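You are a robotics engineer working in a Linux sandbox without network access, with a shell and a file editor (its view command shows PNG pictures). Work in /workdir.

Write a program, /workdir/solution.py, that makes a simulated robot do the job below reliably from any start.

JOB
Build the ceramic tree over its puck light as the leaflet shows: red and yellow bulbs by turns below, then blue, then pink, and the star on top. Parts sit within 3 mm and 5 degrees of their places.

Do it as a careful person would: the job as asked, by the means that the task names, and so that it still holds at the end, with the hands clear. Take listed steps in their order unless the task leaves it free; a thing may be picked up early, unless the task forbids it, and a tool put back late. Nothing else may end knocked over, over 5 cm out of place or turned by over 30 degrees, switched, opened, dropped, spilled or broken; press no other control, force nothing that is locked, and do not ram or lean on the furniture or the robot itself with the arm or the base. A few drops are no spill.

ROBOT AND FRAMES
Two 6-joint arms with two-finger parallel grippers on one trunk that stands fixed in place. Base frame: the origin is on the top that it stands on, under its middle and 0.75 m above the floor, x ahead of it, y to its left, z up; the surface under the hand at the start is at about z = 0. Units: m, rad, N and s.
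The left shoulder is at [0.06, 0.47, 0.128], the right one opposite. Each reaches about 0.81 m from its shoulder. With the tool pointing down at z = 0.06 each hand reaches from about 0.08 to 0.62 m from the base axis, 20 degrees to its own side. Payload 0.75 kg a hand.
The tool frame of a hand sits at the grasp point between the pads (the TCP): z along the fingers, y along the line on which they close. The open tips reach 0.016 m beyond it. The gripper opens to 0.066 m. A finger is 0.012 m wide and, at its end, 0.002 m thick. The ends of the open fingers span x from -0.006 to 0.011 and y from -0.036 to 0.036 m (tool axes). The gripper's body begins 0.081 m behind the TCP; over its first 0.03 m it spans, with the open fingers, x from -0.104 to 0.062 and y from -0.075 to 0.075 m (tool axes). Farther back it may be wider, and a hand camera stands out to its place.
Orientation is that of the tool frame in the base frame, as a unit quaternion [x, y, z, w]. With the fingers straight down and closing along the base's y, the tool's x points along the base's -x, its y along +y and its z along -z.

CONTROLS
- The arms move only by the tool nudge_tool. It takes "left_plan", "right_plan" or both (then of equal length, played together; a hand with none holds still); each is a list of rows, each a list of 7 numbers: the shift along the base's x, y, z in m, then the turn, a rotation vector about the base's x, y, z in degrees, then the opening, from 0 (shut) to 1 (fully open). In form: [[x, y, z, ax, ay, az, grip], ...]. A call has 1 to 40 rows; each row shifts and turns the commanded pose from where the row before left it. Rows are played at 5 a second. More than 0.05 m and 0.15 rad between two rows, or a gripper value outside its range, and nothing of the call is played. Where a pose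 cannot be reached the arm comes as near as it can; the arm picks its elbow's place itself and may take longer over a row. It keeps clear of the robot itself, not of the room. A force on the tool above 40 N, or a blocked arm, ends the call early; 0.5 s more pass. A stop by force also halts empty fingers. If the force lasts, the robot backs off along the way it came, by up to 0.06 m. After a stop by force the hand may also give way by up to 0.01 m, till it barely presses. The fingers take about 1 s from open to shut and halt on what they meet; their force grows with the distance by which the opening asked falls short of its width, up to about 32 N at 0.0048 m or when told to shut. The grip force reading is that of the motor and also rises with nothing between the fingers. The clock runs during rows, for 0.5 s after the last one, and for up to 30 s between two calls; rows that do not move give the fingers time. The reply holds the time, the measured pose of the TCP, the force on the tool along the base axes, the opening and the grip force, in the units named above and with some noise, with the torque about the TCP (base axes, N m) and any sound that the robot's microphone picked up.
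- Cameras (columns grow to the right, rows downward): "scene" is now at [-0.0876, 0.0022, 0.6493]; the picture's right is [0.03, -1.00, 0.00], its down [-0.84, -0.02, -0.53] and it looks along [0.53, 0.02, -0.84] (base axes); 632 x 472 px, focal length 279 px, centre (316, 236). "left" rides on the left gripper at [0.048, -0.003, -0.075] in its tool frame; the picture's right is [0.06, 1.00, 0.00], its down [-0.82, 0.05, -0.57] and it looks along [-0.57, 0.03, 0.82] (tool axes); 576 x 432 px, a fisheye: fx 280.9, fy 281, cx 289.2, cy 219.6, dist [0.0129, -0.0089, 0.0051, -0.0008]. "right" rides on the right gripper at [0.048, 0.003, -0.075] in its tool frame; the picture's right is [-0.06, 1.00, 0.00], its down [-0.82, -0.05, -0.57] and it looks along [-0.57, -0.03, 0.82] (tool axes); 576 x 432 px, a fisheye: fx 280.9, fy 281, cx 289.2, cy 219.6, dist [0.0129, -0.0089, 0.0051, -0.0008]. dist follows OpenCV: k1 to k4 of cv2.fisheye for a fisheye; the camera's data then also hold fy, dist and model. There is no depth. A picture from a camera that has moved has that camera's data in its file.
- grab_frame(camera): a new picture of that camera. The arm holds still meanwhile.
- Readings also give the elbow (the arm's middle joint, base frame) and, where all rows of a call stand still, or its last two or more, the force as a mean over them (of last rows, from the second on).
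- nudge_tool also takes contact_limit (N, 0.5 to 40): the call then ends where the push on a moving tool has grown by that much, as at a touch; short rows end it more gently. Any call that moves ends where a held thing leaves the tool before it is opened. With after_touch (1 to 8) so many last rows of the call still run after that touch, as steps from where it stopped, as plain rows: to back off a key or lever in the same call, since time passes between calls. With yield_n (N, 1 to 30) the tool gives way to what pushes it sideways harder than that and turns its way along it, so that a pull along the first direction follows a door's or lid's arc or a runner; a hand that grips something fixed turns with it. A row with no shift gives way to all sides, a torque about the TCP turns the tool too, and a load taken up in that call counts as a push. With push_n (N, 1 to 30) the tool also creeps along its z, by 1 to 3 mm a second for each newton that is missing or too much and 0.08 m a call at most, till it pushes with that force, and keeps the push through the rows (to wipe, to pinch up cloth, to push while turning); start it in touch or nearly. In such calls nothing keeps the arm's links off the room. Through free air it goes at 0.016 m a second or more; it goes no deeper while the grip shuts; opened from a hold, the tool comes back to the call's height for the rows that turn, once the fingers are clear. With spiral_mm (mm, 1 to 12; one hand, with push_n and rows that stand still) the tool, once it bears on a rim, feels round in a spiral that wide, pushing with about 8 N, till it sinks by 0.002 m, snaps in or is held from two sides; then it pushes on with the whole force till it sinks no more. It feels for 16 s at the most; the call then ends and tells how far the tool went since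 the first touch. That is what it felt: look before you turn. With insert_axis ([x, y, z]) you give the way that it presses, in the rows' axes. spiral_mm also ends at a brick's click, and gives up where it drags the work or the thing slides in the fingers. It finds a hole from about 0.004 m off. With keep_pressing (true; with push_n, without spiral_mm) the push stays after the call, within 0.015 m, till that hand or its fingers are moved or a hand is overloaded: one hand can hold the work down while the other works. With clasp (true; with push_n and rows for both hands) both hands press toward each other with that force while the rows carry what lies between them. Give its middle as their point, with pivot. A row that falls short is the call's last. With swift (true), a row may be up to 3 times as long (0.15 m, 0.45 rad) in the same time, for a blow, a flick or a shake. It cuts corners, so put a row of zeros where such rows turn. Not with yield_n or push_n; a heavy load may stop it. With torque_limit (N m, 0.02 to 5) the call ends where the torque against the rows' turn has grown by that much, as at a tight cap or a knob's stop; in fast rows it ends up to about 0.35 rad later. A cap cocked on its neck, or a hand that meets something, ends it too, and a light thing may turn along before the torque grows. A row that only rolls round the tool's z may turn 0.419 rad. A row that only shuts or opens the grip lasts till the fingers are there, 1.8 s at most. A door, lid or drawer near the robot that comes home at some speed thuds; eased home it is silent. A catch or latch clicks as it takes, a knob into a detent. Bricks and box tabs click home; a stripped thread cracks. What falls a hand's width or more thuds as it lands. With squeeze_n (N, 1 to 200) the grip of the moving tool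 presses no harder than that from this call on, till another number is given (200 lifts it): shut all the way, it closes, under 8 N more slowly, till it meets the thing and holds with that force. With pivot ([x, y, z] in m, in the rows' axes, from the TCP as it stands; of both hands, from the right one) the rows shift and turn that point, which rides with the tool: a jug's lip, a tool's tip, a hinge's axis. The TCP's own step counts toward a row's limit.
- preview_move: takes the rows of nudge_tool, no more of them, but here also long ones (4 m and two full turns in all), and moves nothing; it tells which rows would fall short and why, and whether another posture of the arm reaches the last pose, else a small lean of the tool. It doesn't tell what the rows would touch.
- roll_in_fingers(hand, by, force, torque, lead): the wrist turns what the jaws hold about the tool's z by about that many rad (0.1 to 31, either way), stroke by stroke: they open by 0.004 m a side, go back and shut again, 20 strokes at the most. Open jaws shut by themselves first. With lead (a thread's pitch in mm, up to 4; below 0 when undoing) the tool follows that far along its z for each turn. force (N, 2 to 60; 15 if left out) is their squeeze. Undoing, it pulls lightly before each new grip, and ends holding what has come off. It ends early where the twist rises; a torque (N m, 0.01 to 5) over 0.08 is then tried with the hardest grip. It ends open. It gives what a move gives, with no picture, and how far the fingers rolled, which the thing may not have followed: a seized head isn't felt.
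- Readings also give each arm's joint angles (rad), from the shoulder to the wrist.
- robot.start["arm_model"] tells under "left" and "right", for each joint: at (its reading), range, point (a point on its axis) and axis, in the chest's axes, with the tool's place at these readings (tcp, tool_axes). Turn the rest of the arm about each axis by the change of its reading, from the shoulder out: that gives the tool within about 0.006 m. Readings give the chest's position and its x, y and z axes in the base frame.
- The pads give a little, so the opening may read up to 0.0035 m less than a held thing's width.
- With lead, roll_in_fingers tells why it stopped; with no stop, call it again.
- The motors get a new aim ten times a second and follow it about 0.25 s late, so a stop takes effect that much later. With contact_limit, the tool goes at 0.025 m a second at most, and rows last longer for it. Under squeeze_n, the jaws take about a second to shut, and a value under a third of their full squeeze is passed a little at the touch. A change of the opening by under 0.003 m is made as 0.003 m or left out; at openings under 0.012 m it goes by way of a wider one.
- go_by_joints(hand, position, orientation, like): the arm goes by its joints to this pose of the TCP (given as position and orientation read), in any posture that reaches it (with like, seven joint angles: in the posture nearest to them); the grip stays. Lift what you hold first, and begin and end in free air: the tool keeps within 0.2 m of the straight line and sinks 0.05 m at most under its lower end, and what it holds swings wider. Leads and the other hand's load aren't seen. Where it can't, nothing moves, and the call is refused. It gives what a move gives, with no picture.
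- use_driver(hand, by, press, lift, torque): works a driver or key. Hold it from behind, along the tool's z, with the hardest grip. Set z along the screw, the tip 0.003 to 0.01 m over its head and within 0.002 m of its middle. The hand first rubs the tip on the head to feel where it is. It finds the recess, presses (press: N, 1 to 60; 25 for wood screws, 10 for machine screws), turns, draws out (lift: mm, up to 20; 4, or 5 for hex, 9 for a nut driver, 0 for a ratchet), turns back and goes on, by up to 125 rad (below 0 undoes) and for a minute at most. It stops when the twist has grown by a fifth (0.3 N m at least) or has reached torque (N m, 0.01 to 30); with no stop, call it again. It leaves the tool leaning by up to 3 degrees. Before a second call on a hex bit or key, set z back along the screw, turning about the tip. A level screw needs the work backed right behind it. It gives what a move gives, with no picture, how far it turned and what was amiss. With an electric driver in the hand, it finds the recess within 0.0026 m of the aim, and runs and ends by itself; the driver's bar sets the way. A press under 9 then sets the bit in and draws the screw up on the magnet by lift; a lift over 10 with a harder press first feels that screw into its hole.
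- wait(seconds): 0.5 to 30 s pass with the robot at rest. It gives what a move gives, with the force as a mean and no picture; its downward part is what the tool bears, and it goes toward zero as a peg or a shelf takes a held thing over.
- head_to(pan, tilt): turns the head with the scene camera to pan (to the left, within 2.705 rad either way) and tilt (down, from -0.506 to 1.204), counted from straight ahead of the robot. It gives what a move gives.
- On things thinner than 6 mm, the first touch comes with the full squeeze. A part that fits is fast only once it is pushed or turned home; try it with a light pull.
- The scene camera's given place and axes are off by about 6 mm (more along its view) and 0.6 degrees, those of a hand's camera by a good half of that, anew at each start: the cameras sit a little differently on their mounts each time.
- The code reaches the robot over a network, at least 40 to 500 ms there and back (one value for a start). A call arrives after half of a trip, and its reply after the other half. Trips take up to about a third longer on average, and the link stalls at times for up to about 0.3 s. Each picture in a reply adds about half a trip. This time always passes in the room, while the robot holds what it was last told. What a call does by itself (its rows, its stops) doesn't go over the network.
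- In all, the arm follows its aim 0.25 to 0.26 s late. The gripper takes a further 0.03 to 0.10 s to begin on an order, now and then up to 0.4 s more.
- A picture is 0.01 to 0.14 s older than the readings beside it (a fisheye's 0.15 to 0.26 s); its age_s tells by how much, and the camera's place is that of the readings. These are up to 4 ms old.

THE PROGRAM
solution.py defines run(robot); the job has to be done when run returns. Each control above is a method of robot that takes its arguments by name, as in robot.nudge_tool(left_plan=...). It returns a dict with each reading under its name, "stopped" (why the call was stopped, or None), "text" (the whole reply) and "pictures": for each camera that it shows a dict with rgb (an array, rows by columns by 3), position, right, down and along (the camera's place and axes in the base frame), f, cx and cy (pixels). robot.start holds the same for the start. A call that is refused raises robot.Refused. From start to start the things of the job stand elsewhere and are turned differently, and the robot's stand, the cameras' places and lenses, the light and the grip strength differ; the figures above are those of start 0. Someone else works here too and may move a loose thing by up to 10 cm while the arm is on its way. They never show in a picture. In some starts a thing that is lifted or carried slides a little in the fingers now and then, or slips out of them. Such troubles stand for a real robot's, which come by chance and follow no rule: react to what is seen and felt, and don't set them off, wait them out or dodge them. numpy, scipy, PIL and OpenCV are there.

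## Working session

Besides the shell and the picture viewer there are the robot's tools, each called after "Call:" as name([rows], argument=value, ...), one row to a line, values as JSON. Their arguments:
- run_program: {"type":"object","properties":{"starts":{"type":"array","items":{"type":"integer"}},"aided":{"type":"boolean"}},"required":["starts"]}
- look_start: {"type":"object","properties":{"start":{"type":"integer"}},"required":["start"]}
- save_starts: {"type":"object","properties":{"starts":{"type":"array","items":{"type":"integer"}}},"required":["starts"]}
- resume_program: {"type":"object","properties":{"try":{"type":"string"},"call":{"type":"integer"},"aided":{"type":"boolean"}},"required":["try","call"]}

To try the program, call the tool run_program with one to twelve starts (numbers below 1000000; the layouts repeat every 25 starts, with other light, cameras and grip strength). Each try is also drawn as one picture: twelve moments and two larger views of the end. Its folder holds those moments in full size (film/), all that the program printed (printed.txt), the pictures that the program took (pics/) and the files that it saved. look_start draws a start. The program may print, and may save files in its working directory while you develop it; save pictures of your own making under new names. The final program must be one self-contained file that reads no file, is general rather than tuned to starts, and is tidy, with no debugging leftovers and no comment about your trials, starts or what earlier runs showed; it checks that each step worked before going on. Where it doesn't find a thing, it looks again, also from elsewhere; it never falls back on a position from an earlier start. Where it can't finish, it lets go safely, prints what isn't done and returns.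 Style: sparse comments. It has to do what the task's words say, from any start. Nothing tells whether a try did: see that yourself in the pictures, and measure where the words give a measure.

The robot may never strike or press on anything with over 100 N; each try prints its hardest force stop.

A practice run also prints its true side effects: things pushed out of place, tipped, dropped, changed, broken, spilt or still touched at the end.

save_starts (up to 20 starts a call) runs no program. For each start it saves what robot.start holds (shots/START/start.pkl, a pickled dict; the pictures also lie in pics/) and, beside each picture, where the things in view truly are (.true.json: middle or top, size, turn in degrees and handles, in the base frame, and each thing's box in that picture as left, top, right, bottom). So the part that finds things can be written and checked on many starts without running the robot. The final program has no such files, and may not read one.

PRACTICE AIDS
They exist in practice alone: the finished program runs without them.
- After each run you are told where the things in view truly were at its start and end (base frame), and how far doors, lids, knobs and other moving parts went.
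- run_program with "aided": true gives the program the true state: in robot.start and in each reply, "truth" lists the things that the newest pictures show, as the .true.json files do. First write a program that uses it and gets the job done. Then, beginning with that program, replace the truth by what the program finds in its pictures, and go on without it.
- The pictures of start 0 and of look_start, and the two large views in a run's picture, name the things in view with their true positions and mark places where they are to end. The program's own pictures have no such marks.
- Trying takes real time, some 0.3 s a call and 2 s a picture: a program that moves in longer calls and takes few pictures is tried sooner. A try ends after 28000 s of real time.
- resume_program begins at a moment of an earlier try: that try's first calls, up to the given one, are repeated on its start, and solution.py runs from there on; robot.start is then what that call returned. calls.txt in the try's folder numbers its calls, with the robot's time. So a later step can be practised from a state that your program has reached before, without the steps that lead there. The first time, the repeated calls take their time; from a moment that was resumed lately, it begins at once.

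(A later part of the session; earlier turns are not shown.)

View /workdir/v/a.png

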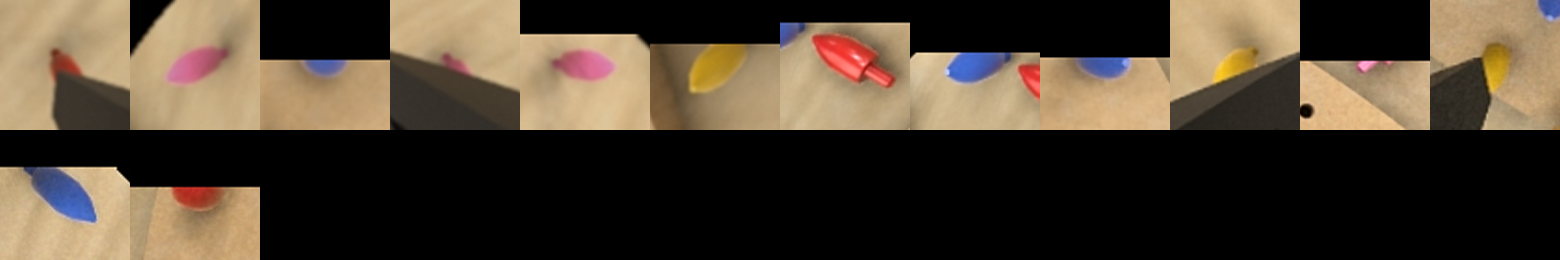

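```bash
cd /workdir && wc -l src/*.py dev/*.py && cat src/a_core.py
```

```text
   282 src/a_core.py
   136 src/b_calib.py
   165 src/c_arm.py
   164 src/d_holes.py
   140 src/d_parts.py
   174 src/e_scene.py
    66 src/f_room.py
   128 src/g_bench.py
    26 dev/ba1.py
    28 dev/ba2.py
    21 dev/cal1.py
    51 dev/cal2.py
    71 dev/cal3.py
    23 dev/cam.py
    25 dev/dry.py
    55 dev/exp1.py
    73 dev/fing.py
    26 dev/h.py
    16 dev/hooks.py
    29 dev/kin.py
    26 dev/lib0.py
     6 dev/m1.py
    39 dev/shape.py
    25 dev/shape2.py
    12 dev/shape3.py
  1255 dev/sol.py
    22 dev/t1.py
    24 dev/t2.py
    31 dev/t3.py
     8 dev/t4.py
    15 dev/t5.py
    11 dev/t6.py
    20 dev/t7.py
     9 dev/t8.py
    25 dev/t9.py
     9 dev/z1.py
  3236 total
"""Builds the ceramic tree: puck light, three tiers, fourteen bulbs and the star.

Each arm calibrates its joint offsets and camera mount on the holes of the tiers and the rack.
Poses named in this file are true poses in the base frame (4 x 4); only Arm deals in readings.
"""
from functools import cached_property

import cv2
import numpy as np
from scipy import ndimage
from scipy.spatial.transform import Rotation

cv2.setNumThreads(1)

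MM = 0.001
DEG = np.pi / 180
UP = np.array([0.0, 0.0, 1.0])
FULL_OPENING = 0.066
TIP = 0.016
WOOD = np.array([200, 172, 130], np.float32)


class Trouble(Exception):
    """A step went wrong and may be tried again."""


class GiveUp(Exception):
    """The job cannot be finished."""


# ---------------------------------------------------------------- geometry

def rot(v):
    return cv2.Rodrigues(np.asarray(v, float))[0]


def rotvec(R):
    return Rotation.from_matrix(R).as_rotvec()


def frame(p=(0, 0, 0), R=None):
    T = np.eye(4)
    T[:3, 3] = p
    if R is not None:
        T[:3, :3] = R
    return T


def inv(T):
    return frame(-T[:3, :3].T @ T[:3, 3], T[:3, :3].T)


def apply(T, X):
    return np.asarray(X) @ T[:3, :3].T + T[:3, 3]


def shifted(T, d):
    return frame(T[:3, 3] + d, T[:3, :3])


def nudged(T, x):
    """T shifted by x[:3] and turned about its own origin by x[3:]."""
    return frame(T[:3, 3] + x[:3], rot(x[3:]) @ T[:3, :3])


def difference(A, B):
    return np.r_[A[:3, 3] - B[:3, 3], rotvec(A[:3, :3] @ B[:3, :3].T)]


def upright(p, yaw=0.0):
    return frame(p, rot([0, 0, yaw]))


def tool_pose(p, yaw, pitch=0.0):
    """Fingers down, the camera looking toward yaw; pitch swings the fingers that way too."""
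    return frame(p, rot([0, 0, yaw]) @ rot([0, -pitch, 0]) @ np.diag([-1.0, 1.0, -1.0]))


def yaw_of(T):
    return np.arctan2(T[1, 0] - T[0, 1], T[0, 0] + T[1, 1])


def tilt_of(T):
    return np.arccos(np.clip(T[2, 2], -1, 1))


def wrap(a, period=2 * np.pi):
    return (a + period / 2) % period - period / 2


def norm(v):
    return np.linalg.norm(v, axis=-1)


def unit(v):
    return v / (norm(v)[..., None] + 1e-12)


def heading(a):
    return np.stack([np.cos(a), np.sin(a), 0 * a], -1)


def circle(r, z, n):
    return r * heading(np.arange(n) * 2 * np.pi / n) + z * UP


def derivative(f, x, f0, step=1e-6):
    return np.stack([(f(x + d) - f0) / step for d in step * np.eye(len(x))], -1)


class Chain:
    """Kinematics of one arm."""
    JOINTS = [0, 1, 3, 4, 5, 6]

    def __init__(self, model, chest):
        self.zero = np.array(model['at'])[self.JOINTS]
        self.range = np.array(model['range'])[self.JOINTS]
        self.points = np.array(model['point'])[self.JOINTS] + chest
        self.axes = unit(np.array(model['axis'])[self.JOINTS])
        axes = Rotation.from_matrix(np.array(model['tool_axes']).T).as_matrix()
        self.tool = frame(np.array(model['tcp']) + chest, axes)
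        self.shoulder = self.points[1]

    def solve(self, q):
        """The tool's pose, its Jacobian and the joints' places."""
        R, t = np.eye(3), np.zeros(3)
        axes, points = np.empty((6, 3)), np.empty((6, 3))
        for i in range(6):
            axes[i], points[i] = R @ self.axes[i], R @ self.points[i] + t
            R = R @ rot(self.axes[i] * (q[i] - self.zero[i]))
            t = points[i] - R @ self.points[i]
        T = frame(t, R) @ self.tool
        return T, np.vstack([np.cross(axes, T[:3, 3] - points).T, axes.T]), points

    def pose(self, q):
        return self.solve(q)[0]

    def joints(self, T, q):
        """Joint angles near q that give the pose T, or None."""
        for _ in range(25):
            now, J, _ = self.solve(q)
            e = np.r_[T[:3, 3] - now[:3, 3], cv2.Rodrigues(T[:3, :3] @ now[:3, :3].T)[0].ravel()]
            if np.abs(e).max() < 2e-5:
                return q
            d = np.linalg.solve(J.T @ J + 1e-6 * np.eye(6), J.T @ e)
            q = q + d * min(1.0, 0.4 / np.abs(d).max())
        return None

    def posture(self, T, stretch):
        """The elbow-up joint angles for the pose T, or None."""
        upper, fore = norm(self.points[2] - self.shoulder), norm(self.points[4] - self.points[2])
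        reach = T[:3, 3] - norm(self.tool[:3, 3] - self.points[4]) * T[:3, 2] - self.shoulder
        span = norm(reach)
        if not 0.09 < span < stretch * (upper + fore) or norm(reach[:2]) < 0.07:
            return None
        bend = np.arccos(span / (upper + fore))
        q = np.array([np.sign(self.axes[0, 2]) * np.arctan2(reach[1], reach[0]),
                      np.pi / 2 - np.arctan2(reach[2], norm(reach[:2])) - bend, 2 * bend, 0, 0, 0])
        for joint, column in ((4, 2), (3, 2), (5, 0)):
            now, J, _ = self.solve(q)
            axis, a, b = J[3:, joint], now[:3, column], T[:3, column]
            if joint == 4:
                q[4] = np.arccos(np.clip(J[3:, 3] @ b * np.sign(J[3:, 3] @ a), -1, 1))
            else:
                q[joint] = np.arctan2(np.cross(a, b) @ axis, a @ b - (a @ axis) * (b @ axis))
        return self.joints(T, q)

    def margin(self, q):
        return min((q - self.range[:, 0]).min(), (self.range[:, 1] - q).min())


# ---------------------------------------------------------------- pictures

class View:
    """A picture with the pose of its camera."""

    def __init__(self, picture, T=None):
        self.rgb = picture['rgb']
        self.focal = np.array([picture['f'], picture.get('fy', picture['f'])])
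        self.centre = np.array([picture['cx'], picture['cy']])
        self.dist = np.array(picture['dist']) if picture.get('model') == 'fisheye' else None
        axes = np.array([picture['right'], picture['down'], picture['along']]).T
        self.T = frame(picture['position'], Rotation.from_matrix(axes).as_matrix()) if T is None else T

    @property
    def eye(self):
        return self.T[:3, 3]

    @cached_property
    def colours(self):
        """The picture, balanced so that the table top has the colour WOOD."""
        h, w = self.rgb.shape[:2]
        uv = np.mgrid[4:w:8, 4:h:8].reshape(2, -1).T
        X, c = self.on_level(uv, 0.0), self.rgb[uv[:, 1], uv[:, 0]].astype(np.float32)
        a, b = chroma(c)
        wood = (np.abs(X[:, 0] - 0.25) < 0.3) & (np.abs(X[:, 1]) < 0.55) & (np.hypot(a, b) < 0.17) & (c[:, 1] > 60)
        return self.rgb * (WOOD / np.median(c[wood], axis=0) if wood.sum() > 40 else np.float32(1))

    def _stretch(self, angle):
        a = angle * angle
        k = self.dist
        return 1 + a * (k[0] + a * (k[1] + a * (k[2] + a * k[3])))

    def project(self, X, T=None):
        T = self.T if T is None else T
        d = (np.asarray(X) - T[:3, 3]) @ T[:3, :3]
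        if self.dist is None:
            return self.centre + self.focal * d[..., :2] / np.maximum(d[..., 2:], 1e-3)
        r = np.hypot(d[..., 0], d[..., 1]) + 1e-12
        angle = np.minimum(np.arctan2(r, d[..., 2]), 1.6)
        return self.centre + self.focal * d[..., :2] * (angle * self._stretch(angle) / r)[..., None]

    def rays(self, uv):
        m = (np.asarray(uv, float) - self.centre) / self.focal
        if self.dist is None:
            d = unit(np.concatenate([m, np.ones_like(m[..., :1])], -1))
        else:
            r = norm(m)[..., None] + 1e-12
            angle = r / self._stretch(r / self._stretch(r))
            d = np.concatenate([m / r * np.sin(angle), np.cos(angle)], -1)
        return d @ self.T[:3, :3].T

    def on_level(self, uv, z):
        d = self.rays(uv)
        return self.eye + d * (z - self.eye[2]) / np.minimum(d[..., 2:], -1e-3)

    def inside(self, uv, border=3):
        h, w = self.rgb.shape[:2]
        ok = (uv[..., 0] > border) & (uv[..., 0] < w - 1 - border)
        ok &= (uv[..., 1] > border) & (uv[..., 1] < h - 1 - border)
        return ok if self.dist is None else ok & (norm(uv - self.centre) < 1.02 * self.focal[0] - border)

    def flatten(self, image, T, half, step):
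        """The image as seen on the xy plane of T (rows along x), and where that is in view."""
        g = np.arange(-half, half + step / 2, step)
        X = np.stack([*np.meshgrid(g, g, indexing='ij'), np.zeros((len(g), len(g)))], -1)
        uv = self.project(apply(T, X)).astype(np.float32)
        return cv2.remap(image, uv[..., 0], uv[..., 1], cv2.INTER_LINEAR), self.inside(uv), X


def chroma(colours):
    """How much redder and how much bluer than wood."""
    c = np.log(colours + 8) - np.log(WOOD + 8)
    return c[..., 0] - c[..., 1], c[..., 2] - c[..., 1]


def sample(image, uv):
    if image.ndim == 3:
        return np.stack([sample(image[..., c], uv) for c in range(image.shape[2])], -1)
    at = [uv[..., 1].ravel(), uv[..., 0].ravel()]
    return ndimage.map_coordinates(image, at, order=1, mode='nearest').reshape(uv.shape[:-1])


def find_edges(image, uv, normals, reach):
    """Offset and strength of the steepest rise along each normal."""
    t = np.arange(-reach - 2, reach + 2.01, 0.5)
    v = sample(image, uv[:, None] + normals[:, None] * t[:, None])
    rise, t = v[:, 4:] - v[:, :-4], t[2:-2]
    k, rows = rise[:, 2:-2].argmax(1) + 2, np.arange(len(uv))
    near = np.stack([rise[rows, k + j] for j in range(-2, 3)], 1)
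    w = np.clip(near - 0.3 * near[:, 2:3], 0, None) + 1e-9
    return t[k] + 0.5 * (w @ np.arange(-2, 3)) / w.sum(1), near[:, 2]


def fit_outline(image, outline, x, sigma, reaches, least, mean=None):
    """Moves the parameters x until outline(x), pixels with normals, lies on rising edges.

    Returns them with their information matrix and the share of the outline that was found.
    """
    start, prior = x.copy() if mean is None else mean, np.diag(np.asarray(sigma, float) ** -2)
    for reach in reaches:
        uv, normals = outline(x)
        offset, strength = find_edges(image, uv, normals, reach)
        J = np.einsum('nij,ni->nj', derivative(lambda y: outline(y)[0], x, uv), normals)
        step = np.zeros(len(x))
        for scale in (reach, reach / 2, reach / 4, reach / 5):
            w = (strength > least) / (1 + ((offset - J @ step) / scale) ** 2)
            H = J.T @ (J * w[:, None]) + prior
            step = np.linalg.solve(H, J.T @ (w * offset) + prior @ (start - x))
        x = x + step
    return x, H, np.mean((strength > least) & (np.abs(offset - J @ step) < 0.8))
```

```bash
cd /workdir && cat src/b_calib.py src/c_arm.py
```

```text
# ---------------------------------------------------------------- calibration

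# Straight edges of a fingertip in the tool frame, y counted from half the opening.
FINGER_EDGES = np.array([[[14.85, 15.99, -16.3], [9.49, 3.96, 10.9]],
                         [[4.08, -0.02, 16.0], [-0.02, -0.03, 16.0]],
                         [[-2.25, 0.20, 13.6], [-12.28, 2.98, -14.0]]]) * MM


def locate_camera(picture, nominal, opening):
    """The hand camera's true place in the tool frame, as a change of the nominal one."""
    view = View(picture)
    grey = np.minimum(view.rgb.mean(2, dtype=np.float32), 200)
    points, along = [], []
    for side in (1, -1):
        for (a, b), n in zip((FINGER_EDGES + [0, opening / 2, 0]) * [1, side, 1], (14, 6, 14)):
            points.append(np.linspace(a, b, n))
            along.append(np.tile(side * (b - a), (n, 1)))
    points, along = np.vstack(points), np.vstack(along)

    def outline(x):
        T = nudged(nominal, x)
        uv = view.project(points, T)
        d = unit(view.project(points + along * MM, T) - uv)
        return uv, np.c_[-d[:, 1], d[:, 0]]

    sight = unit(TIP * UP - nominal[:3, 3])
    shifts = np.mgrid[-39:40:3, -39:40:3].reshape(2, -1).T
    dark, best = np.minimum(grey, 130), (-np.inf, None)
    for nearer in np.arange(-14, 15, 2) * MM:
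        uv, normals = outline(np.r_[sight * nearer, 0, 0, 0])
        uv = uv + shifts[:, None]
        score = (sample(dark, uv + 3 * normals) - sample(dark, uv - 3 * normals)).mean(1)
        if score.max() > best[0]:
            aside = nominal[:3, :2] @ (shifts[score.argmax()] / view.focal) * (0.1 - nearer)
            best = score.max(), np.r_[sight * nearer - aside, 0, 0, 0]
    x, H, share = fit_outline(grey, outline, best[1], [6 * MM] * 3 + [0.25 * DEG] * 3, (8, 5, 3, 3), 15)
    return (x, H) if share > 0.7 else None


class Body:
    """A thing with holes; its pose is estimated together with the calibration."""

    def __init__(self, calibration, T, sigma):
        self.calibration, self.origin = calibration, T
        self.index = calibration.extend(sigma)

    @property
    def T(self):
        return nudged(self.origin, self.calibration.x[self.index])


class Calibration:
    """Least squares over every sighting: joint offsets, camera mounts and the poses of bodies."""
    JOINT_SIGMA = np.array([1.2, 0.6, 0.8, 3.0, 2.5, 1.2]) * DEG
    MOUNT_SIGMA = np.array([4 * MM] * 3 + [0.25 * DEG] * 3)
    POSE_NOISE = np.array([0.25 * MM] * 3 + [0.07 * DEG] * 3)
    PIXEL_NOISE = 0.25

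    def __init__(self):
        self.x, self.sigma = np.zeros(0), np.zeros(0)
        self.priors, self.sightings = [], []
        self.covariance = np.zeros((0, 0))

    def extend(self, sigma):
        n = len(self.x)
        self.x, self.sigma = np.r_[self.x, np.zeros(len(sigma))], np.r_[self.sigma, sigma]
        grown = np.diag(self.sigma ** 2)
        grown[:n, :n] = self.covariance
        self.covariance = grown
        return np.arange(n, len(self.x))

    def _linearise(self, s):
        arm, view, x = s['arm'], s['view'], self.x
        tool, J, _ = arm.chain.solve(s['q'] + x[arm.index[:6]])
        camera = tool @ nudged(arm.nominal_mount, x[arm.index[6:]])
        X = np.vstack([apply(body.T, points) for body, points in s['parts']])
        uv = view.project(X, camera)
        by_point = derivative(lambda d: view.project(X + d, camera), np.zeros(3), uv)

        def by_motion(about, rows=slice(None)):
            turn = np.cross((X[rows] - about)[:, None], by_point[rows])
            return np.concatenate([by_point[rows], turn], -1).reshape(-1, 6)

        by_camera = -by_motion(camera[:3, 3])
        blocks = [-by_motion(tool[:3, 3]) @ J, by_camera @ np.kron(np.eye(2), tool[:3, :3])]
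        first = 0
        for body, points in s['parts']:
            block = np.zeros((uv.size, 6))
            block[2 * first:2 * (first + len(points))] = by_motion(body.T[:3, 3], slice(first, first + len(points)))
            blocks.append(block)
            first += len(points)
        noise = (by_camera * self.POSE_NOISE ** 2) @ by_camera.T + self.PIXEL_NOISE ** 2 * np.eye(uv.size)
        whiten = np.linalg.inv(np.linalg.cholesky(noise))
        s['index'] = np.concatenate([arm.index] + [body.index for body, _ in s['parts']])
        s['J'], s['r'] = whiten @ np.hstack(blocks), whiten @ (s['uv'] - uv).ravel()
        s['at'] = x[s['index']].copy()

    def _solve(self):
        for _ in range(8):
            H = np.diag(self.sigma ** -2)
            b, cost = -H @ self.x, np.sum((self.x / self.sigma) ** 2)
            for index, mean, information in self.priors:
                H[np.ix_(index, index)] += information
                b[index] += information @ (mean - self.x[index])
            for s in self.sightings:
                if 'at' not in s or np.abs(self.x[s['index']] - s['at']).max() > 0.002:
                    self._linearise(s)
                r = s['r'] - s['J'] @ (self.x[s['index']] - s['at'])
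                H[np.ix_(s['index'], s['index'])] += s['J'].T @ s['J']
                b[s['index']] += s['J'].T @ r
                cost += r @ r
            self.covariance = np.linalg.inv(H)
            step = self.covariance @ b
            self.x = self.x + step
            if np.abs(step).max() < 0.001:
                break
        return cost - b @ step

    def add_prior(self, index, mean, information):
        self.priors.append((index, mean, information))
        self._solve()

    def add(self, arm, view, parts, uv):
        """Takes in the holes seen in a picture, unless they contradict what is known."""
        before, x, covariance = self._solve(), self.x.copy(), self.covariance
        lens = View.__new__(View)
        lens.focal, lens.centre, lens.dist = view.focal, view.centre, view.dist
        self.sightings.append(dict(arm=arm, view=lens, q=view.q, parts=parts, uv=uv))
        self.misfit = self._solve() - before
        if self.misfit < 40 + 4 * uv.size:
            return True
        self.sightings.pop()
        self.x, self.covariance = x, covariance
        return False


# ---------------------------------------------------------------- arm

class Lag:
    """A Kalman filter for how far the joints come to rest from their aim.

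    Its state: a shift and turn of the robot's own aim, each joint's friction, the sag, and a local rest.
    """
    SIGMA = np.array([2, 2, 4, 15, 6, 5, 0.8, 3, 1.5, 1, 1, 1, 10, 8, 50, 50, 1.5, 5, 3.5, 1.5, 3, 2.5]) * MM
    SCATTER = np.array([1.5, 2.0, 2.0, 2.2, 2.2, 2.2]) * MM

    def __init__(self, chain):
        self.chain = chain
        self.x = np.r_[1.5, 0, -7, 0, 15, 0, 2.7, 18, 6, 2.8, 3, 3.3, 45, 19, 100, 30, np.zeros(6)] * MM
        self.P = np.diag(self.SIGMA ** 2)

    def terms(self, q, way):
        T, J, joints = self.chain.solve(q)
        back = np.linalg.solve(J.T @ J + 1e-5 * np.eye(6), J.T)
        levers = np.cross(J[3:].T, apply(T, [-0.01, 0, -0.1]) - joints)[:, 2]
        return np.hstack([back[:, :3], back[:, 3:] @ T[:3, :3], np.diag(way), np.diag(levers)[:, 1:5], np.eye(6)])

    def lead(self, q, way):
        return self.terms(q, way) @ self.x

    def doubt(self, shift, turn):
        self.P[:6, :6] += np.diag(np.repeat([shift, turn], 3) ** 2)

    def wander(self, travel):
        keep = np.r_[np.ones(16), np.full(6, np.exp(-0.02 - travel / 0.6))]
        self.x, self.P = self.x * keep, self.P * np.outer(keep, keep) + np.diag(self.SIGMA ** 2 * (1 - keep ** 2))

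    def learn(self, q, way, error):
        moved = way != 0
        H = self.terms(q, way)[moved]
        surprise = error[moved] - H @ self.x
        if moved.any() and np.abs(surprise).max() > 0.03:
            self.doubt(0.005, 0.01)
        gain = self.P @ H.T @ np.linalg.inv(H @ self.P @ H.T + np.diag(self.SCATTER[moved] ** 2))
        self.x, self.P = self.x + gain @ surprise, self.P - gain @ H @ self.P


class Arm:
    """One arm, moved in true poses. It leads each joint by the lag that friction and weight cause."""

    def __init__(self, robot, side, calibration):
        self.robot, self.side, self.calibration = robot, side, calibration
        start = robot.start
        self.chain = Chain(start['arm_model'][side], np.array(start['chest position'], float))
        self.index = calibration.extend(np.r_[Calibration.JOINT_SIGMA, Calibration.MOUNT_SIGMA])
        self.read(start)
        self.nominal_mount = inv(self.chain.pose(self.q)) @ View(start['pictures'][side]).T
        self.opening = self.width
        self.load, self.refused = np.zeros((0, 3)), []
        self.aim, self.lag = self.q, Lag(self.chain)

    def read(self, reply):
        q = np.array(reply[self.side + '_joint angles'])[Chain.JOINTS]
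        T, J, _ = self.chain.solve(q)
        miss = np.array(reply[self.side + '_position']) - T[:3, 3]
        self.q = q + J[:3].T @ np.linalg.solve(J[:3] @ J[:3].T + 0.03 * np.eye(3), miss)
        self.width = reply[self.side + '_gripper_width']
        self.force = np.array(reply[self.side + '_wrist_force'])
        self.reply = reply

    @property
    def offsets(self):
        return self.calibration.x[self.index[:6]]

    @property
    def mount(self):
        return nudged(self.nominal_mount, self.calibration.x[self.index[6:]])

    @property
    def T(self):
        return self.chain.pose(self.q + self.offsets)

    @property
    def place(self):
        return self.T[:3, 3]

    def azimuth(self, p):
        return np.arctan2(*(p - self.chain.shoulder)[1::-1])

    def joints_for(self, T, margin=0.08):
        """Joint readings for a true pose, or None."""
        q = self.chain.posture(T, 1 - margin / 6)
        if q is None:
            return None
        q = q - self.offsets
        return q if self.chain.margin(q) > margin and abs(q[3]) < 2.4 and q[4] > 0.2 + 2 * margin else None

    def path(self, poses, stride=0.032, start=None):
        """Joint readings along straight lines through true poses."""
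        q = self.q if start is None else start
        path = []
        for T in poses:
            goal = self.joints_for(T, 0.02)
            if goal is None:
                raise Trouble('a pose is out of reach of the %s arm' % self.side)
            a, b = q + self.offsets, goal + self.offsets
            first = self.chain.pose(a)
            between = [self.chain.pose(a + (b - a) * s) for s in np.linspace(0, 1, 5)]
            turn = sum(norm(difference(A, B)[3:]) for A, B in zip(between, between[1:]))
            n = int(np.ceil(max(norm(T[:3, 3] - first[:3, 3]) / stride, turn / 0.125, 1e-3)))
            for s in np.arange(1, n) / n:
                guess = a + (b - a) * s
                line = frame(first[:3, 3] * (1 - s) + T[:3, 3] * s, self.chain.pose(guess)[:3, :3])
                exact = self.chain.joints(line, guess)
                path.append((guess if exact is None or self.chain.margin(exact) < 0.05 else exact) - self.offsets)
            path += [goal, goal]
            q = goal
        return path[:-1]

    def rows(self, aims, opening):
        rows, T = [], self.chain.pose(self.aim)
        for q in aims:
            goal = self.chain.pose(q)
            d = difference(goal, T)
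            n = int(np.ceil(max(norm(d[:3]) / 0.049, norm(d[3:]) / 0.148, 1e-3)))
            rows += [[*(d[:3] / n).tolist(), *np.degrees(d[3:] / n).tolist(), float(opening / FULL_OPENING)]] * n
            T = goal
        return rows

    def follow(self, path, opening=None, rest=1, free=True, **options):
        """Plays joint readings. Unless free, the tool may touch, and nothing is learnt of the lag."""
        self.opening = min(self.opening if opening is None else opening, FULL_OPENING)
        aims, last, way = [], self.q, np.zeros(6)
        if path:
            self.lag.wander(np.abs(path[-1] - last)[1:5].max())
        for q in path:
            way = np.where(np.abs(q - last) > 4e-4, np.sign(q - last), way)
            aims.append(q + self.lag.lead(q, way))
            last = q
        rows = self.rows(aims + (aims[-1:] or [self.aim]) * rest, self.opening)
        for i in range(0, len(rows), 40):
            self.read(self.robot.nudge_tool(**{self.side + '_plan': rows[i:i + 40]}, **options))
            if self.reply['stopped']:
                self.aim, self.lag.x[:6] = self.q, 0
                self.lag.doubt(0.005, 0.01)
                raise Trouble('the %s arm was stopped: %s' % (self.side, self.reply['stopped']))
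        if aims:
            self.aim = aims[-1]
            if free:
                self.lag.learn(self.q, way, self.aim - self.q)

    def move(self, *poses, stride=0.032, **options):
        self.follow(self.path(poses, stride), **options)

    def grip(self, opening, rest=1, **options):
        self.follow([], opening, rest, **options)

    def look(self):
        return HandView(self.robot.grab_frame(camera=self.side)['pictures'][self.side], self)


class HandView(View):
    def __init__(self, picture, arm):
        super().__init__(picture)
        self.arm, self.q, self.width = arm, arm.q, arm.width
        self.refresh()

    def refresh(self):
        self.tool = self.arm.chain.pose(self.q + self.arm.offsets)
        self.T = self.tool @ self.arm.mount
```

```bash
cd /workdir && cat src/d_holes.py src/d_parts.py
```

```text
# ---------------------------------------------------------------- holes

def ring_samples(image, radius, n=12):
    pad = int(radius) + 1
    padded, (h, w) = np.pad(image, pad, mode='edge'), image.shape
    steps = np.round(circle(radius, 0, n)[:, :2]).astype(int) + pad
    return np.stack([padded[i:i + h, j:j + w] for i, j in steps])


def peaks(score, least, size):
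    found = np.argwhere((score == ndimage.maximum_filter(score, size)) & (score > least))
    return found[np.argsort(-score[tuple(found.T)])]


def find_holes(view, plane, half, white=True):
    """Pixels of the peg holes in a plane: those of white sockets, or those of the rack."""
    dark = view.colours.max(2)
    bright = view.colours.min(2) if white else view.colours[..., 0]
    flat, seen, X = view.flatten(np.dstack([dark, bright]), plane, half, MM)
    flat = cv2.GaussianBlur(flat, (0, 0), 0.8)
    rim = ring_samples(flat[..., 1] * seen, 5.6).min(0)
    found = []
    for i, j in peaks((rim - 1.3 * flat[..., 0]) * (rim > 120), 12, 9)[:20]:
        T = shifted(plane, plane[:3, :3] @ X[i, j])
        for _ in range(3):
            patch, _, Y = view.flatten(dark, T, 5 * MM, 0.25 * MM)
            r = norm(Y)
            low, high = patch[r < 2 * MM].min(), np.median(patch[r > 4.5 * MM])
            weight = np.clip((0.62 * high + 0.38 * low - patch) / (0.35 * max(high - low, 1)), 0, 1) * (r < 4.3 * MM)
            if weight.sum() < 20:
                break
            T = shifted(T, plane[:3, :3] @ np.average(Y, (0, 1), weight[..., None] + 0 * Y))
        else:
            uv = view.project(T[:3, 3])
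            if all(norm(uv - other) > 3 for other in found):
                found.append(uv)
    return np.array(found).reshape(-1, 2)


def on_plane(view, uv, plane):
    """Where pixels lie in the xy plane of a frame, in that frame."""
    eye, d = apply(inv(plane), view.eye), view.rays(uv) @ plane[:3, :3]
    return eye + d * eye[2] / np.maximum(-d[..., 2:], 1e-3)


def match_holes(view, holes, guess, reach, turn, tolerance, white=True):
    """Finds a pattern of holes near a guessed pose: its pose, which holes are seen, and their pixels."""
    plane = guess @ frame(holes[0, 2] * UP)
    uv = find_holes(view, plane, norm(holes[:, :2]).max() + reach + 0.012, white)
    if not len(uv):
        return guess, np.zeros(0, int), uv
    eye, flat = apply(inv(plane), view.eye), np.array([1, 1j, 0])
    seen, model = on_plane(view, uv, plane) @ flat, holes @ flat
    scale = eye[2] / (eye[2] - holes[:, 2] + holes[0, 2])
    level = model[holes[:, 2] == holes[0, 2]]
    a, b, m, n = np.meshgrid(seen, seen, level, level)
    alike = (np.abs(np.abs(b - a) - np.abs(n - m)) < tolerance) & (a != b) & (m != n)
    a, b, m, n = a[alike], b[alike], m[alike], n[alike]
    angle = np.r_[0, np.angle((b - a) / (n - m))]
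    shift = np.r_[0, (a + b) / 2 - np.exp(1j * angle[1:]) * (m + n) / 2]
    near = (np.abs(angle) <= turn) & (np.abs(shift) < reach)
    angle, shift = angle[near], shift[near]
    expected = eye @ flat + (shift[:, None] + np.exp(1j * angle)[:, None] * model - eye @ flat) * scale
    distance = np.abs(expected[..., None] - seen) / tolerance
    score = np.where(distance.min(2) < 1, 1 - 0.4 * distance.min(2), 0).sum(1) - 0.5 * np.abs(shift) / reach
    k = score.argmax()
    which = np.flatnonzero(distance[k].min(1) < 1)
    return guess @ upright([shift[k].real, shift[k].imag, 0], angle[k]), which, uv[distance[k].argmin(1)[which]]


# ---------------------------------------------------------------- outlines

def lathe(profile, n=24):
    """Points on a solid of revolution, from (radius, height) pairs in mm."""
    return np.vstack([circle(r * MM, z * MM, n) for r, z in profile])


def silhouette(view, T, parts, spacing=2.0):
    """Points of a solid's outline, in its own frame, and their normals in the picture. Each part is convex."""
    pixels = [view.project(apply(T, part)).astype(np.float32) for part in parts]
    hulls = [cv2.convexHull(uv, returnPoints=False).ravel() for uv in pixels]
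    points, normals = [], []
    for k, (part, uv, hull) in enumerate(zip(parts, pixels, hulls)):
        loop = np.r_[hull, hull[0]]
        length = np.r_[0, np.cumsum(norm(np.diff(uv[loop], axis=0)))]
        t = np.linspace(0, length[-1], int(np.clip(length[-1] / spacing, 12, 90)), endpoint=False)
        X = np.stack([np.interp(t, length, part[loop, i]) for i in range(3)], 1)
        at = view.project(apply(T, X))
        along = unit(np.roll(at, -1, 0) - np.roll(at, 1, 0))
        free = np.ones(len(X), bool)
        for j in range(len(parts)):
            if j != k:
                free &= np.array([cv2.pointPolygonTest(pixels[j][hulls[j]], p, True) < -1.5 for p in at.tolist()])
        points.append(X[free])
        normals.append(np.c_[along[free, 1], -along[free, 0]])
    return np.vstack(points), np.vstack(normals)


def fit_solid(view, image, parts, T, freedom, reaches, least):
    """Fits a solid's outline to edges that rise outward. Rows of freedom are its likely shifts and turns.

    Returns the pose and the share of the outline that was found.
    """
    x, start, share = np.zeros(len(freedom)), T, 0.0
    for reach in reaches:
        points, normals = silhouette(view, T, parts)
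        seen = view.inside(view.project(apply(T, points)))
        if seen.mean() < 0.5:
            return T, 0.0
        points, normals = points[seen], normals[seen]

        def outline(y):
            return view.project(apply(nudged(start, y[:-1] @ freedom), points)) + y[-1] * normals, normals

        y, _, share = fit_outline(image, outline, np.r_[x, 0], np.r_[np.ones(len(x)), 0.3], [reach], least,
                                  np.zeros(len(x) + 1))
        x, T = y[:-1], nudged(start, y[:-1] @ freedom)
    return T, share


def fit_points(view, X, uv, T, freedom):
    """The pose near T that puts points of a thing on their pixels, and the worst miss."""
    def miss(x):
        return (view.project(apply(nudged(T, x @ freedom), X)) - uv).ravel() / 0.4

    x = np.zeros(len(freedom))
    for _ in range(4):
        r = miss(x)
        J = derivative(miss, x, r)
        x = x - np.linalg.solve(J.T @ J + np.eye(len(x)), J.T @ r + x)
    return nudged(T, x @ freedom), 0.4 * np.abs(miss(x)).max()


def stencil(view, T, parts, shape, corner=(0, 0)):
    canvas = np.zeros(shape, np.uint8)
    for part in parts:
        hull = cv2.convexHull(np.round((view.project(apply(T, part)) - corner) * 8).astype(np.int32))
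        cv2.fillConvexPoly(canvas, hull, 1, shift=3)
    return canvas


def match_solid(view, mask, parts, T, reach):
    """Shifts a solid level, by up to reach, until it best covers a patch of the mask. Gives score and pose."""
    X = apply(T, np.vstack(parts))
    centre, uv = X.mean(0), view.project(X)
    if not view.inside(view.project(centre)):
        return 0.0, T
    corner = np.floor(uv.min(0)) - 5
    size = (np.ceil(uv.max(0)) + 6 - corner).astype(int)
    inside = stencil(view, T, parts, size[::-1], corner)
    band = cv2.dilate(inside, np.ones((7, 7))) - cv2.dilate(inside, np.ones((3, 3)))
    kernel = (inside / inside.sum() - 0.8 * band / band.sum()).astype(np.float32)
    pixels = int(reach * view.focal[0] / norm(centre - view.eye)) + 1
    window = cv2.warpAffine(mask.astype(np.float32), np.c_[np.eye(2), pixels - corner], tuple((size + 2 * pixels).tolist()))
    _, score, _, at = cv2.minMaxLoc(cv2.matchTemplate(window, kernel, cv2.TM_CCORR))
    return score, shifted(T, view.on_level(view.project(centre) + at - pixels, centre[2]) - centre)


def freedoms(R, shifts, turns):
    """Likely shifts (mm) along and turns (degrees) about the columns of R."""
    rows = np.r_[np.array(shifts) * MM, np.array(turns) * DEG][:, None] * np.kron(np.eye(2), R.T)
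    return rows[norm(rows) > 0]


# ---------------------------------------------------------------- the parts

def star_parts():
    angle = np.pi / 2 + np.arange(10) * np.pi / 5
    rim = np.where(np.arange(10) % 2, 8.3, 20.1)[:, None] * np.c_[0 * angle, np.cos(angle), np.sin(angle)]
    kites = [np.array([rim[k - 1], rim[k], rim[k + 1], [0, 0, 0]]) + 34 * UP for k in range(0, 10, 2)]
    return [np.vstack([kite + [3.6, 0, 0], kite - [3.6, 0, 0]]) * MM for kite in kites] + [lathe([(5.2, 10), (5.2, 26)], 12)]


PEG = 0.010
PEG_PART = lathe([(2.2, 0), (2.2, 10)], 12)
RACK_TOP = 0.0175
RACK_HALF = np.array([0.059, 0.103])
RACK_HOLES = np.array([[0.042 * i, 0.042 * j, RACK_TOP] for i in range(-1, 2) for j in range(-2, 3)])
COLLAR = [lathe([(28, 35.3), (28, 49), (24.6, 52)], 48)]
COLLAR_TOP = np.array([[0, 0, 0.052]])
BASE_SEAT = 0.035
SOCKET_TOP = 0.0022


def block(T, radius, top, half=(0, 0)):
    """An obstacle: a rounded box that stands on the table."""
    return [T[0, 3], T[1, 3], yaw_of(T), *half, radius, top]


class Thing:
    """Something whose pose is first only rough, and later measured or estimated as a Body.

    Its frame has z along its axis and the origin at its lower end. It is on the table, in a hand or in the tree.
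    """
    symmetry = None

    def __init__(self, name, holes=None):
        self.name, self.holes = name, holes
        self.put(None)

    @property
    def T(self):
        return self.rough if self.body is None else self.body.T

    @property
    def place(self):
        return self.T[:3, 3]

    def put(self, T, sure=False, where='table'):
        self.rough, self.body, self.sure, self.where = T, None, sure, where

    def blocks(self):
        slack = 0 if self.sure else 0.012
        return [block(self.T, r * MM + slack, self.place[2] + z * MM) for r, z in self.steps]

    @property
    def points(self):
        return lathe([(self.steps[0][0], 0)] + self.steps, 16)


class Base(Thing):
    steps = [(66, 15), (62, 24), (55, 31), (48, 36), (28, 52)]


class Puck(Thing):
    steps = [(18.3, 30), (12, 35)]
    lens = [lathe([(12.05, 29.7), (10.3, 33)], 36)]
    width, grip_height, squeeze, entry = 0.0366, 0.026, 15, 0.017


class Rack(Thing):
    def blocks(self):
        return [block(self.T, 0.001 if self.sure else 0.012, RACK_TOP, RACK_HALF)]

    def covers(self, p, margin=0.0):
        return (np.abs(apply(inv(self.T), p)[:2]) < RACK_HALF + margin).all()


class Tier(Thing):
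    squeeze, entry = 28, 0.017

    def __init__(self, name, colours, ring, hole_height, foot, top, shoulder, neck, height):
        self.sockets = circle(ring * MM, hole_height * MM, len(colours))
        super().__init__(name, self.sockets)
        self.colours, self.symmetry = colours, 2 * np.pi / len(colours)
        self.radius, self.shoulder, self.width = foot * MM, shoulder * MM, 2 * neck * MM
        self.grip_height = self.shoulder + 0.010
        self.steps = [(foot + (top - foot) * k / 8, shoulder * (k + 1) / 9) for k in range(9)] + [(neck, height)]

    def blocks(self):
        if not self.sure:
            return super().blocks() + [block(self.T, norm(self.sockets[0, :2]) + 0.02, self.place[2] + 0.016)]
        return super().blocks() + [block(frame(p), 0.0095, p[2] + SOCKET_TOP) for p in apply(self.T, self.sockets)]

    @property
    def points(self):
        return np.vstack([lathe([(self.radius / MM, 0)], 24)] + [p * [1, 1, 0] + circle(0.0095, 0, 6) for p in self.sockets])


class Bulb(Thing):
    steps = [(2.2, 10), (6.1, 12), (6.1, 24)]
    parts = [lathe([(4.8, 10), (6.1, 11.3), (6.1, 24), (4.7, 29), (2.8, 33), (0.9, 36.5)]), PEG_PART]
    width, grip_height, squeeze, entry = 0.0122, 0.020, 10, PEG

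    def __init__(self, colour):
        super().__init__(colour + ' bulb')
        self.colour = colour

    @property
    def lying(self):
        return self.T[2, 2] < 0.5

    @property
    def middle(self):
        return apply(self.T, 0.021 * UP)

    def blocks(self):
        if not self.sure:
            return [block(self.T, 0.018, 0.045)]
        if self.lying:
            along = upright(apply(self.T, 0.0185 * UP), np.arctan2(self.T[1, 2], self.T[0, 2]))
            return [block(along, 0.0062, self.place[2] + 0.0062, (0.0125, 0))]
        return [block(self.T, 0.0062, self.place[2] + 0.029), block(self.T, 0.004, self.place[2] + 0.037)]


class Star(Thing):
    colour, symmetry = 'yellow', np.pi
    parts = star_parts() + [PEG_PART]
    width, grip_height, squeeze, entry = 0.0073, 0.037, 10, PEG

    @property
    def points(self):
        return np.vstack(self.parts[:5] + [PEG_PART[::3]])

    def blocks(self):
        return [block(self.T, 0.005, self.place[2] + 0.054, (0, 0.016)) if self.sure else block(self.T, 0.025, 0.065)]


def lying_pose(middle, yaw):
    """A bulb on its side, its tip toward yaw and its x axis down."""
    R = rot([0, 0, yaw]) @ rot([0, np.pi / 2, 0])
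    return frame(middle - 0.021 * R[:, 2], R)
```

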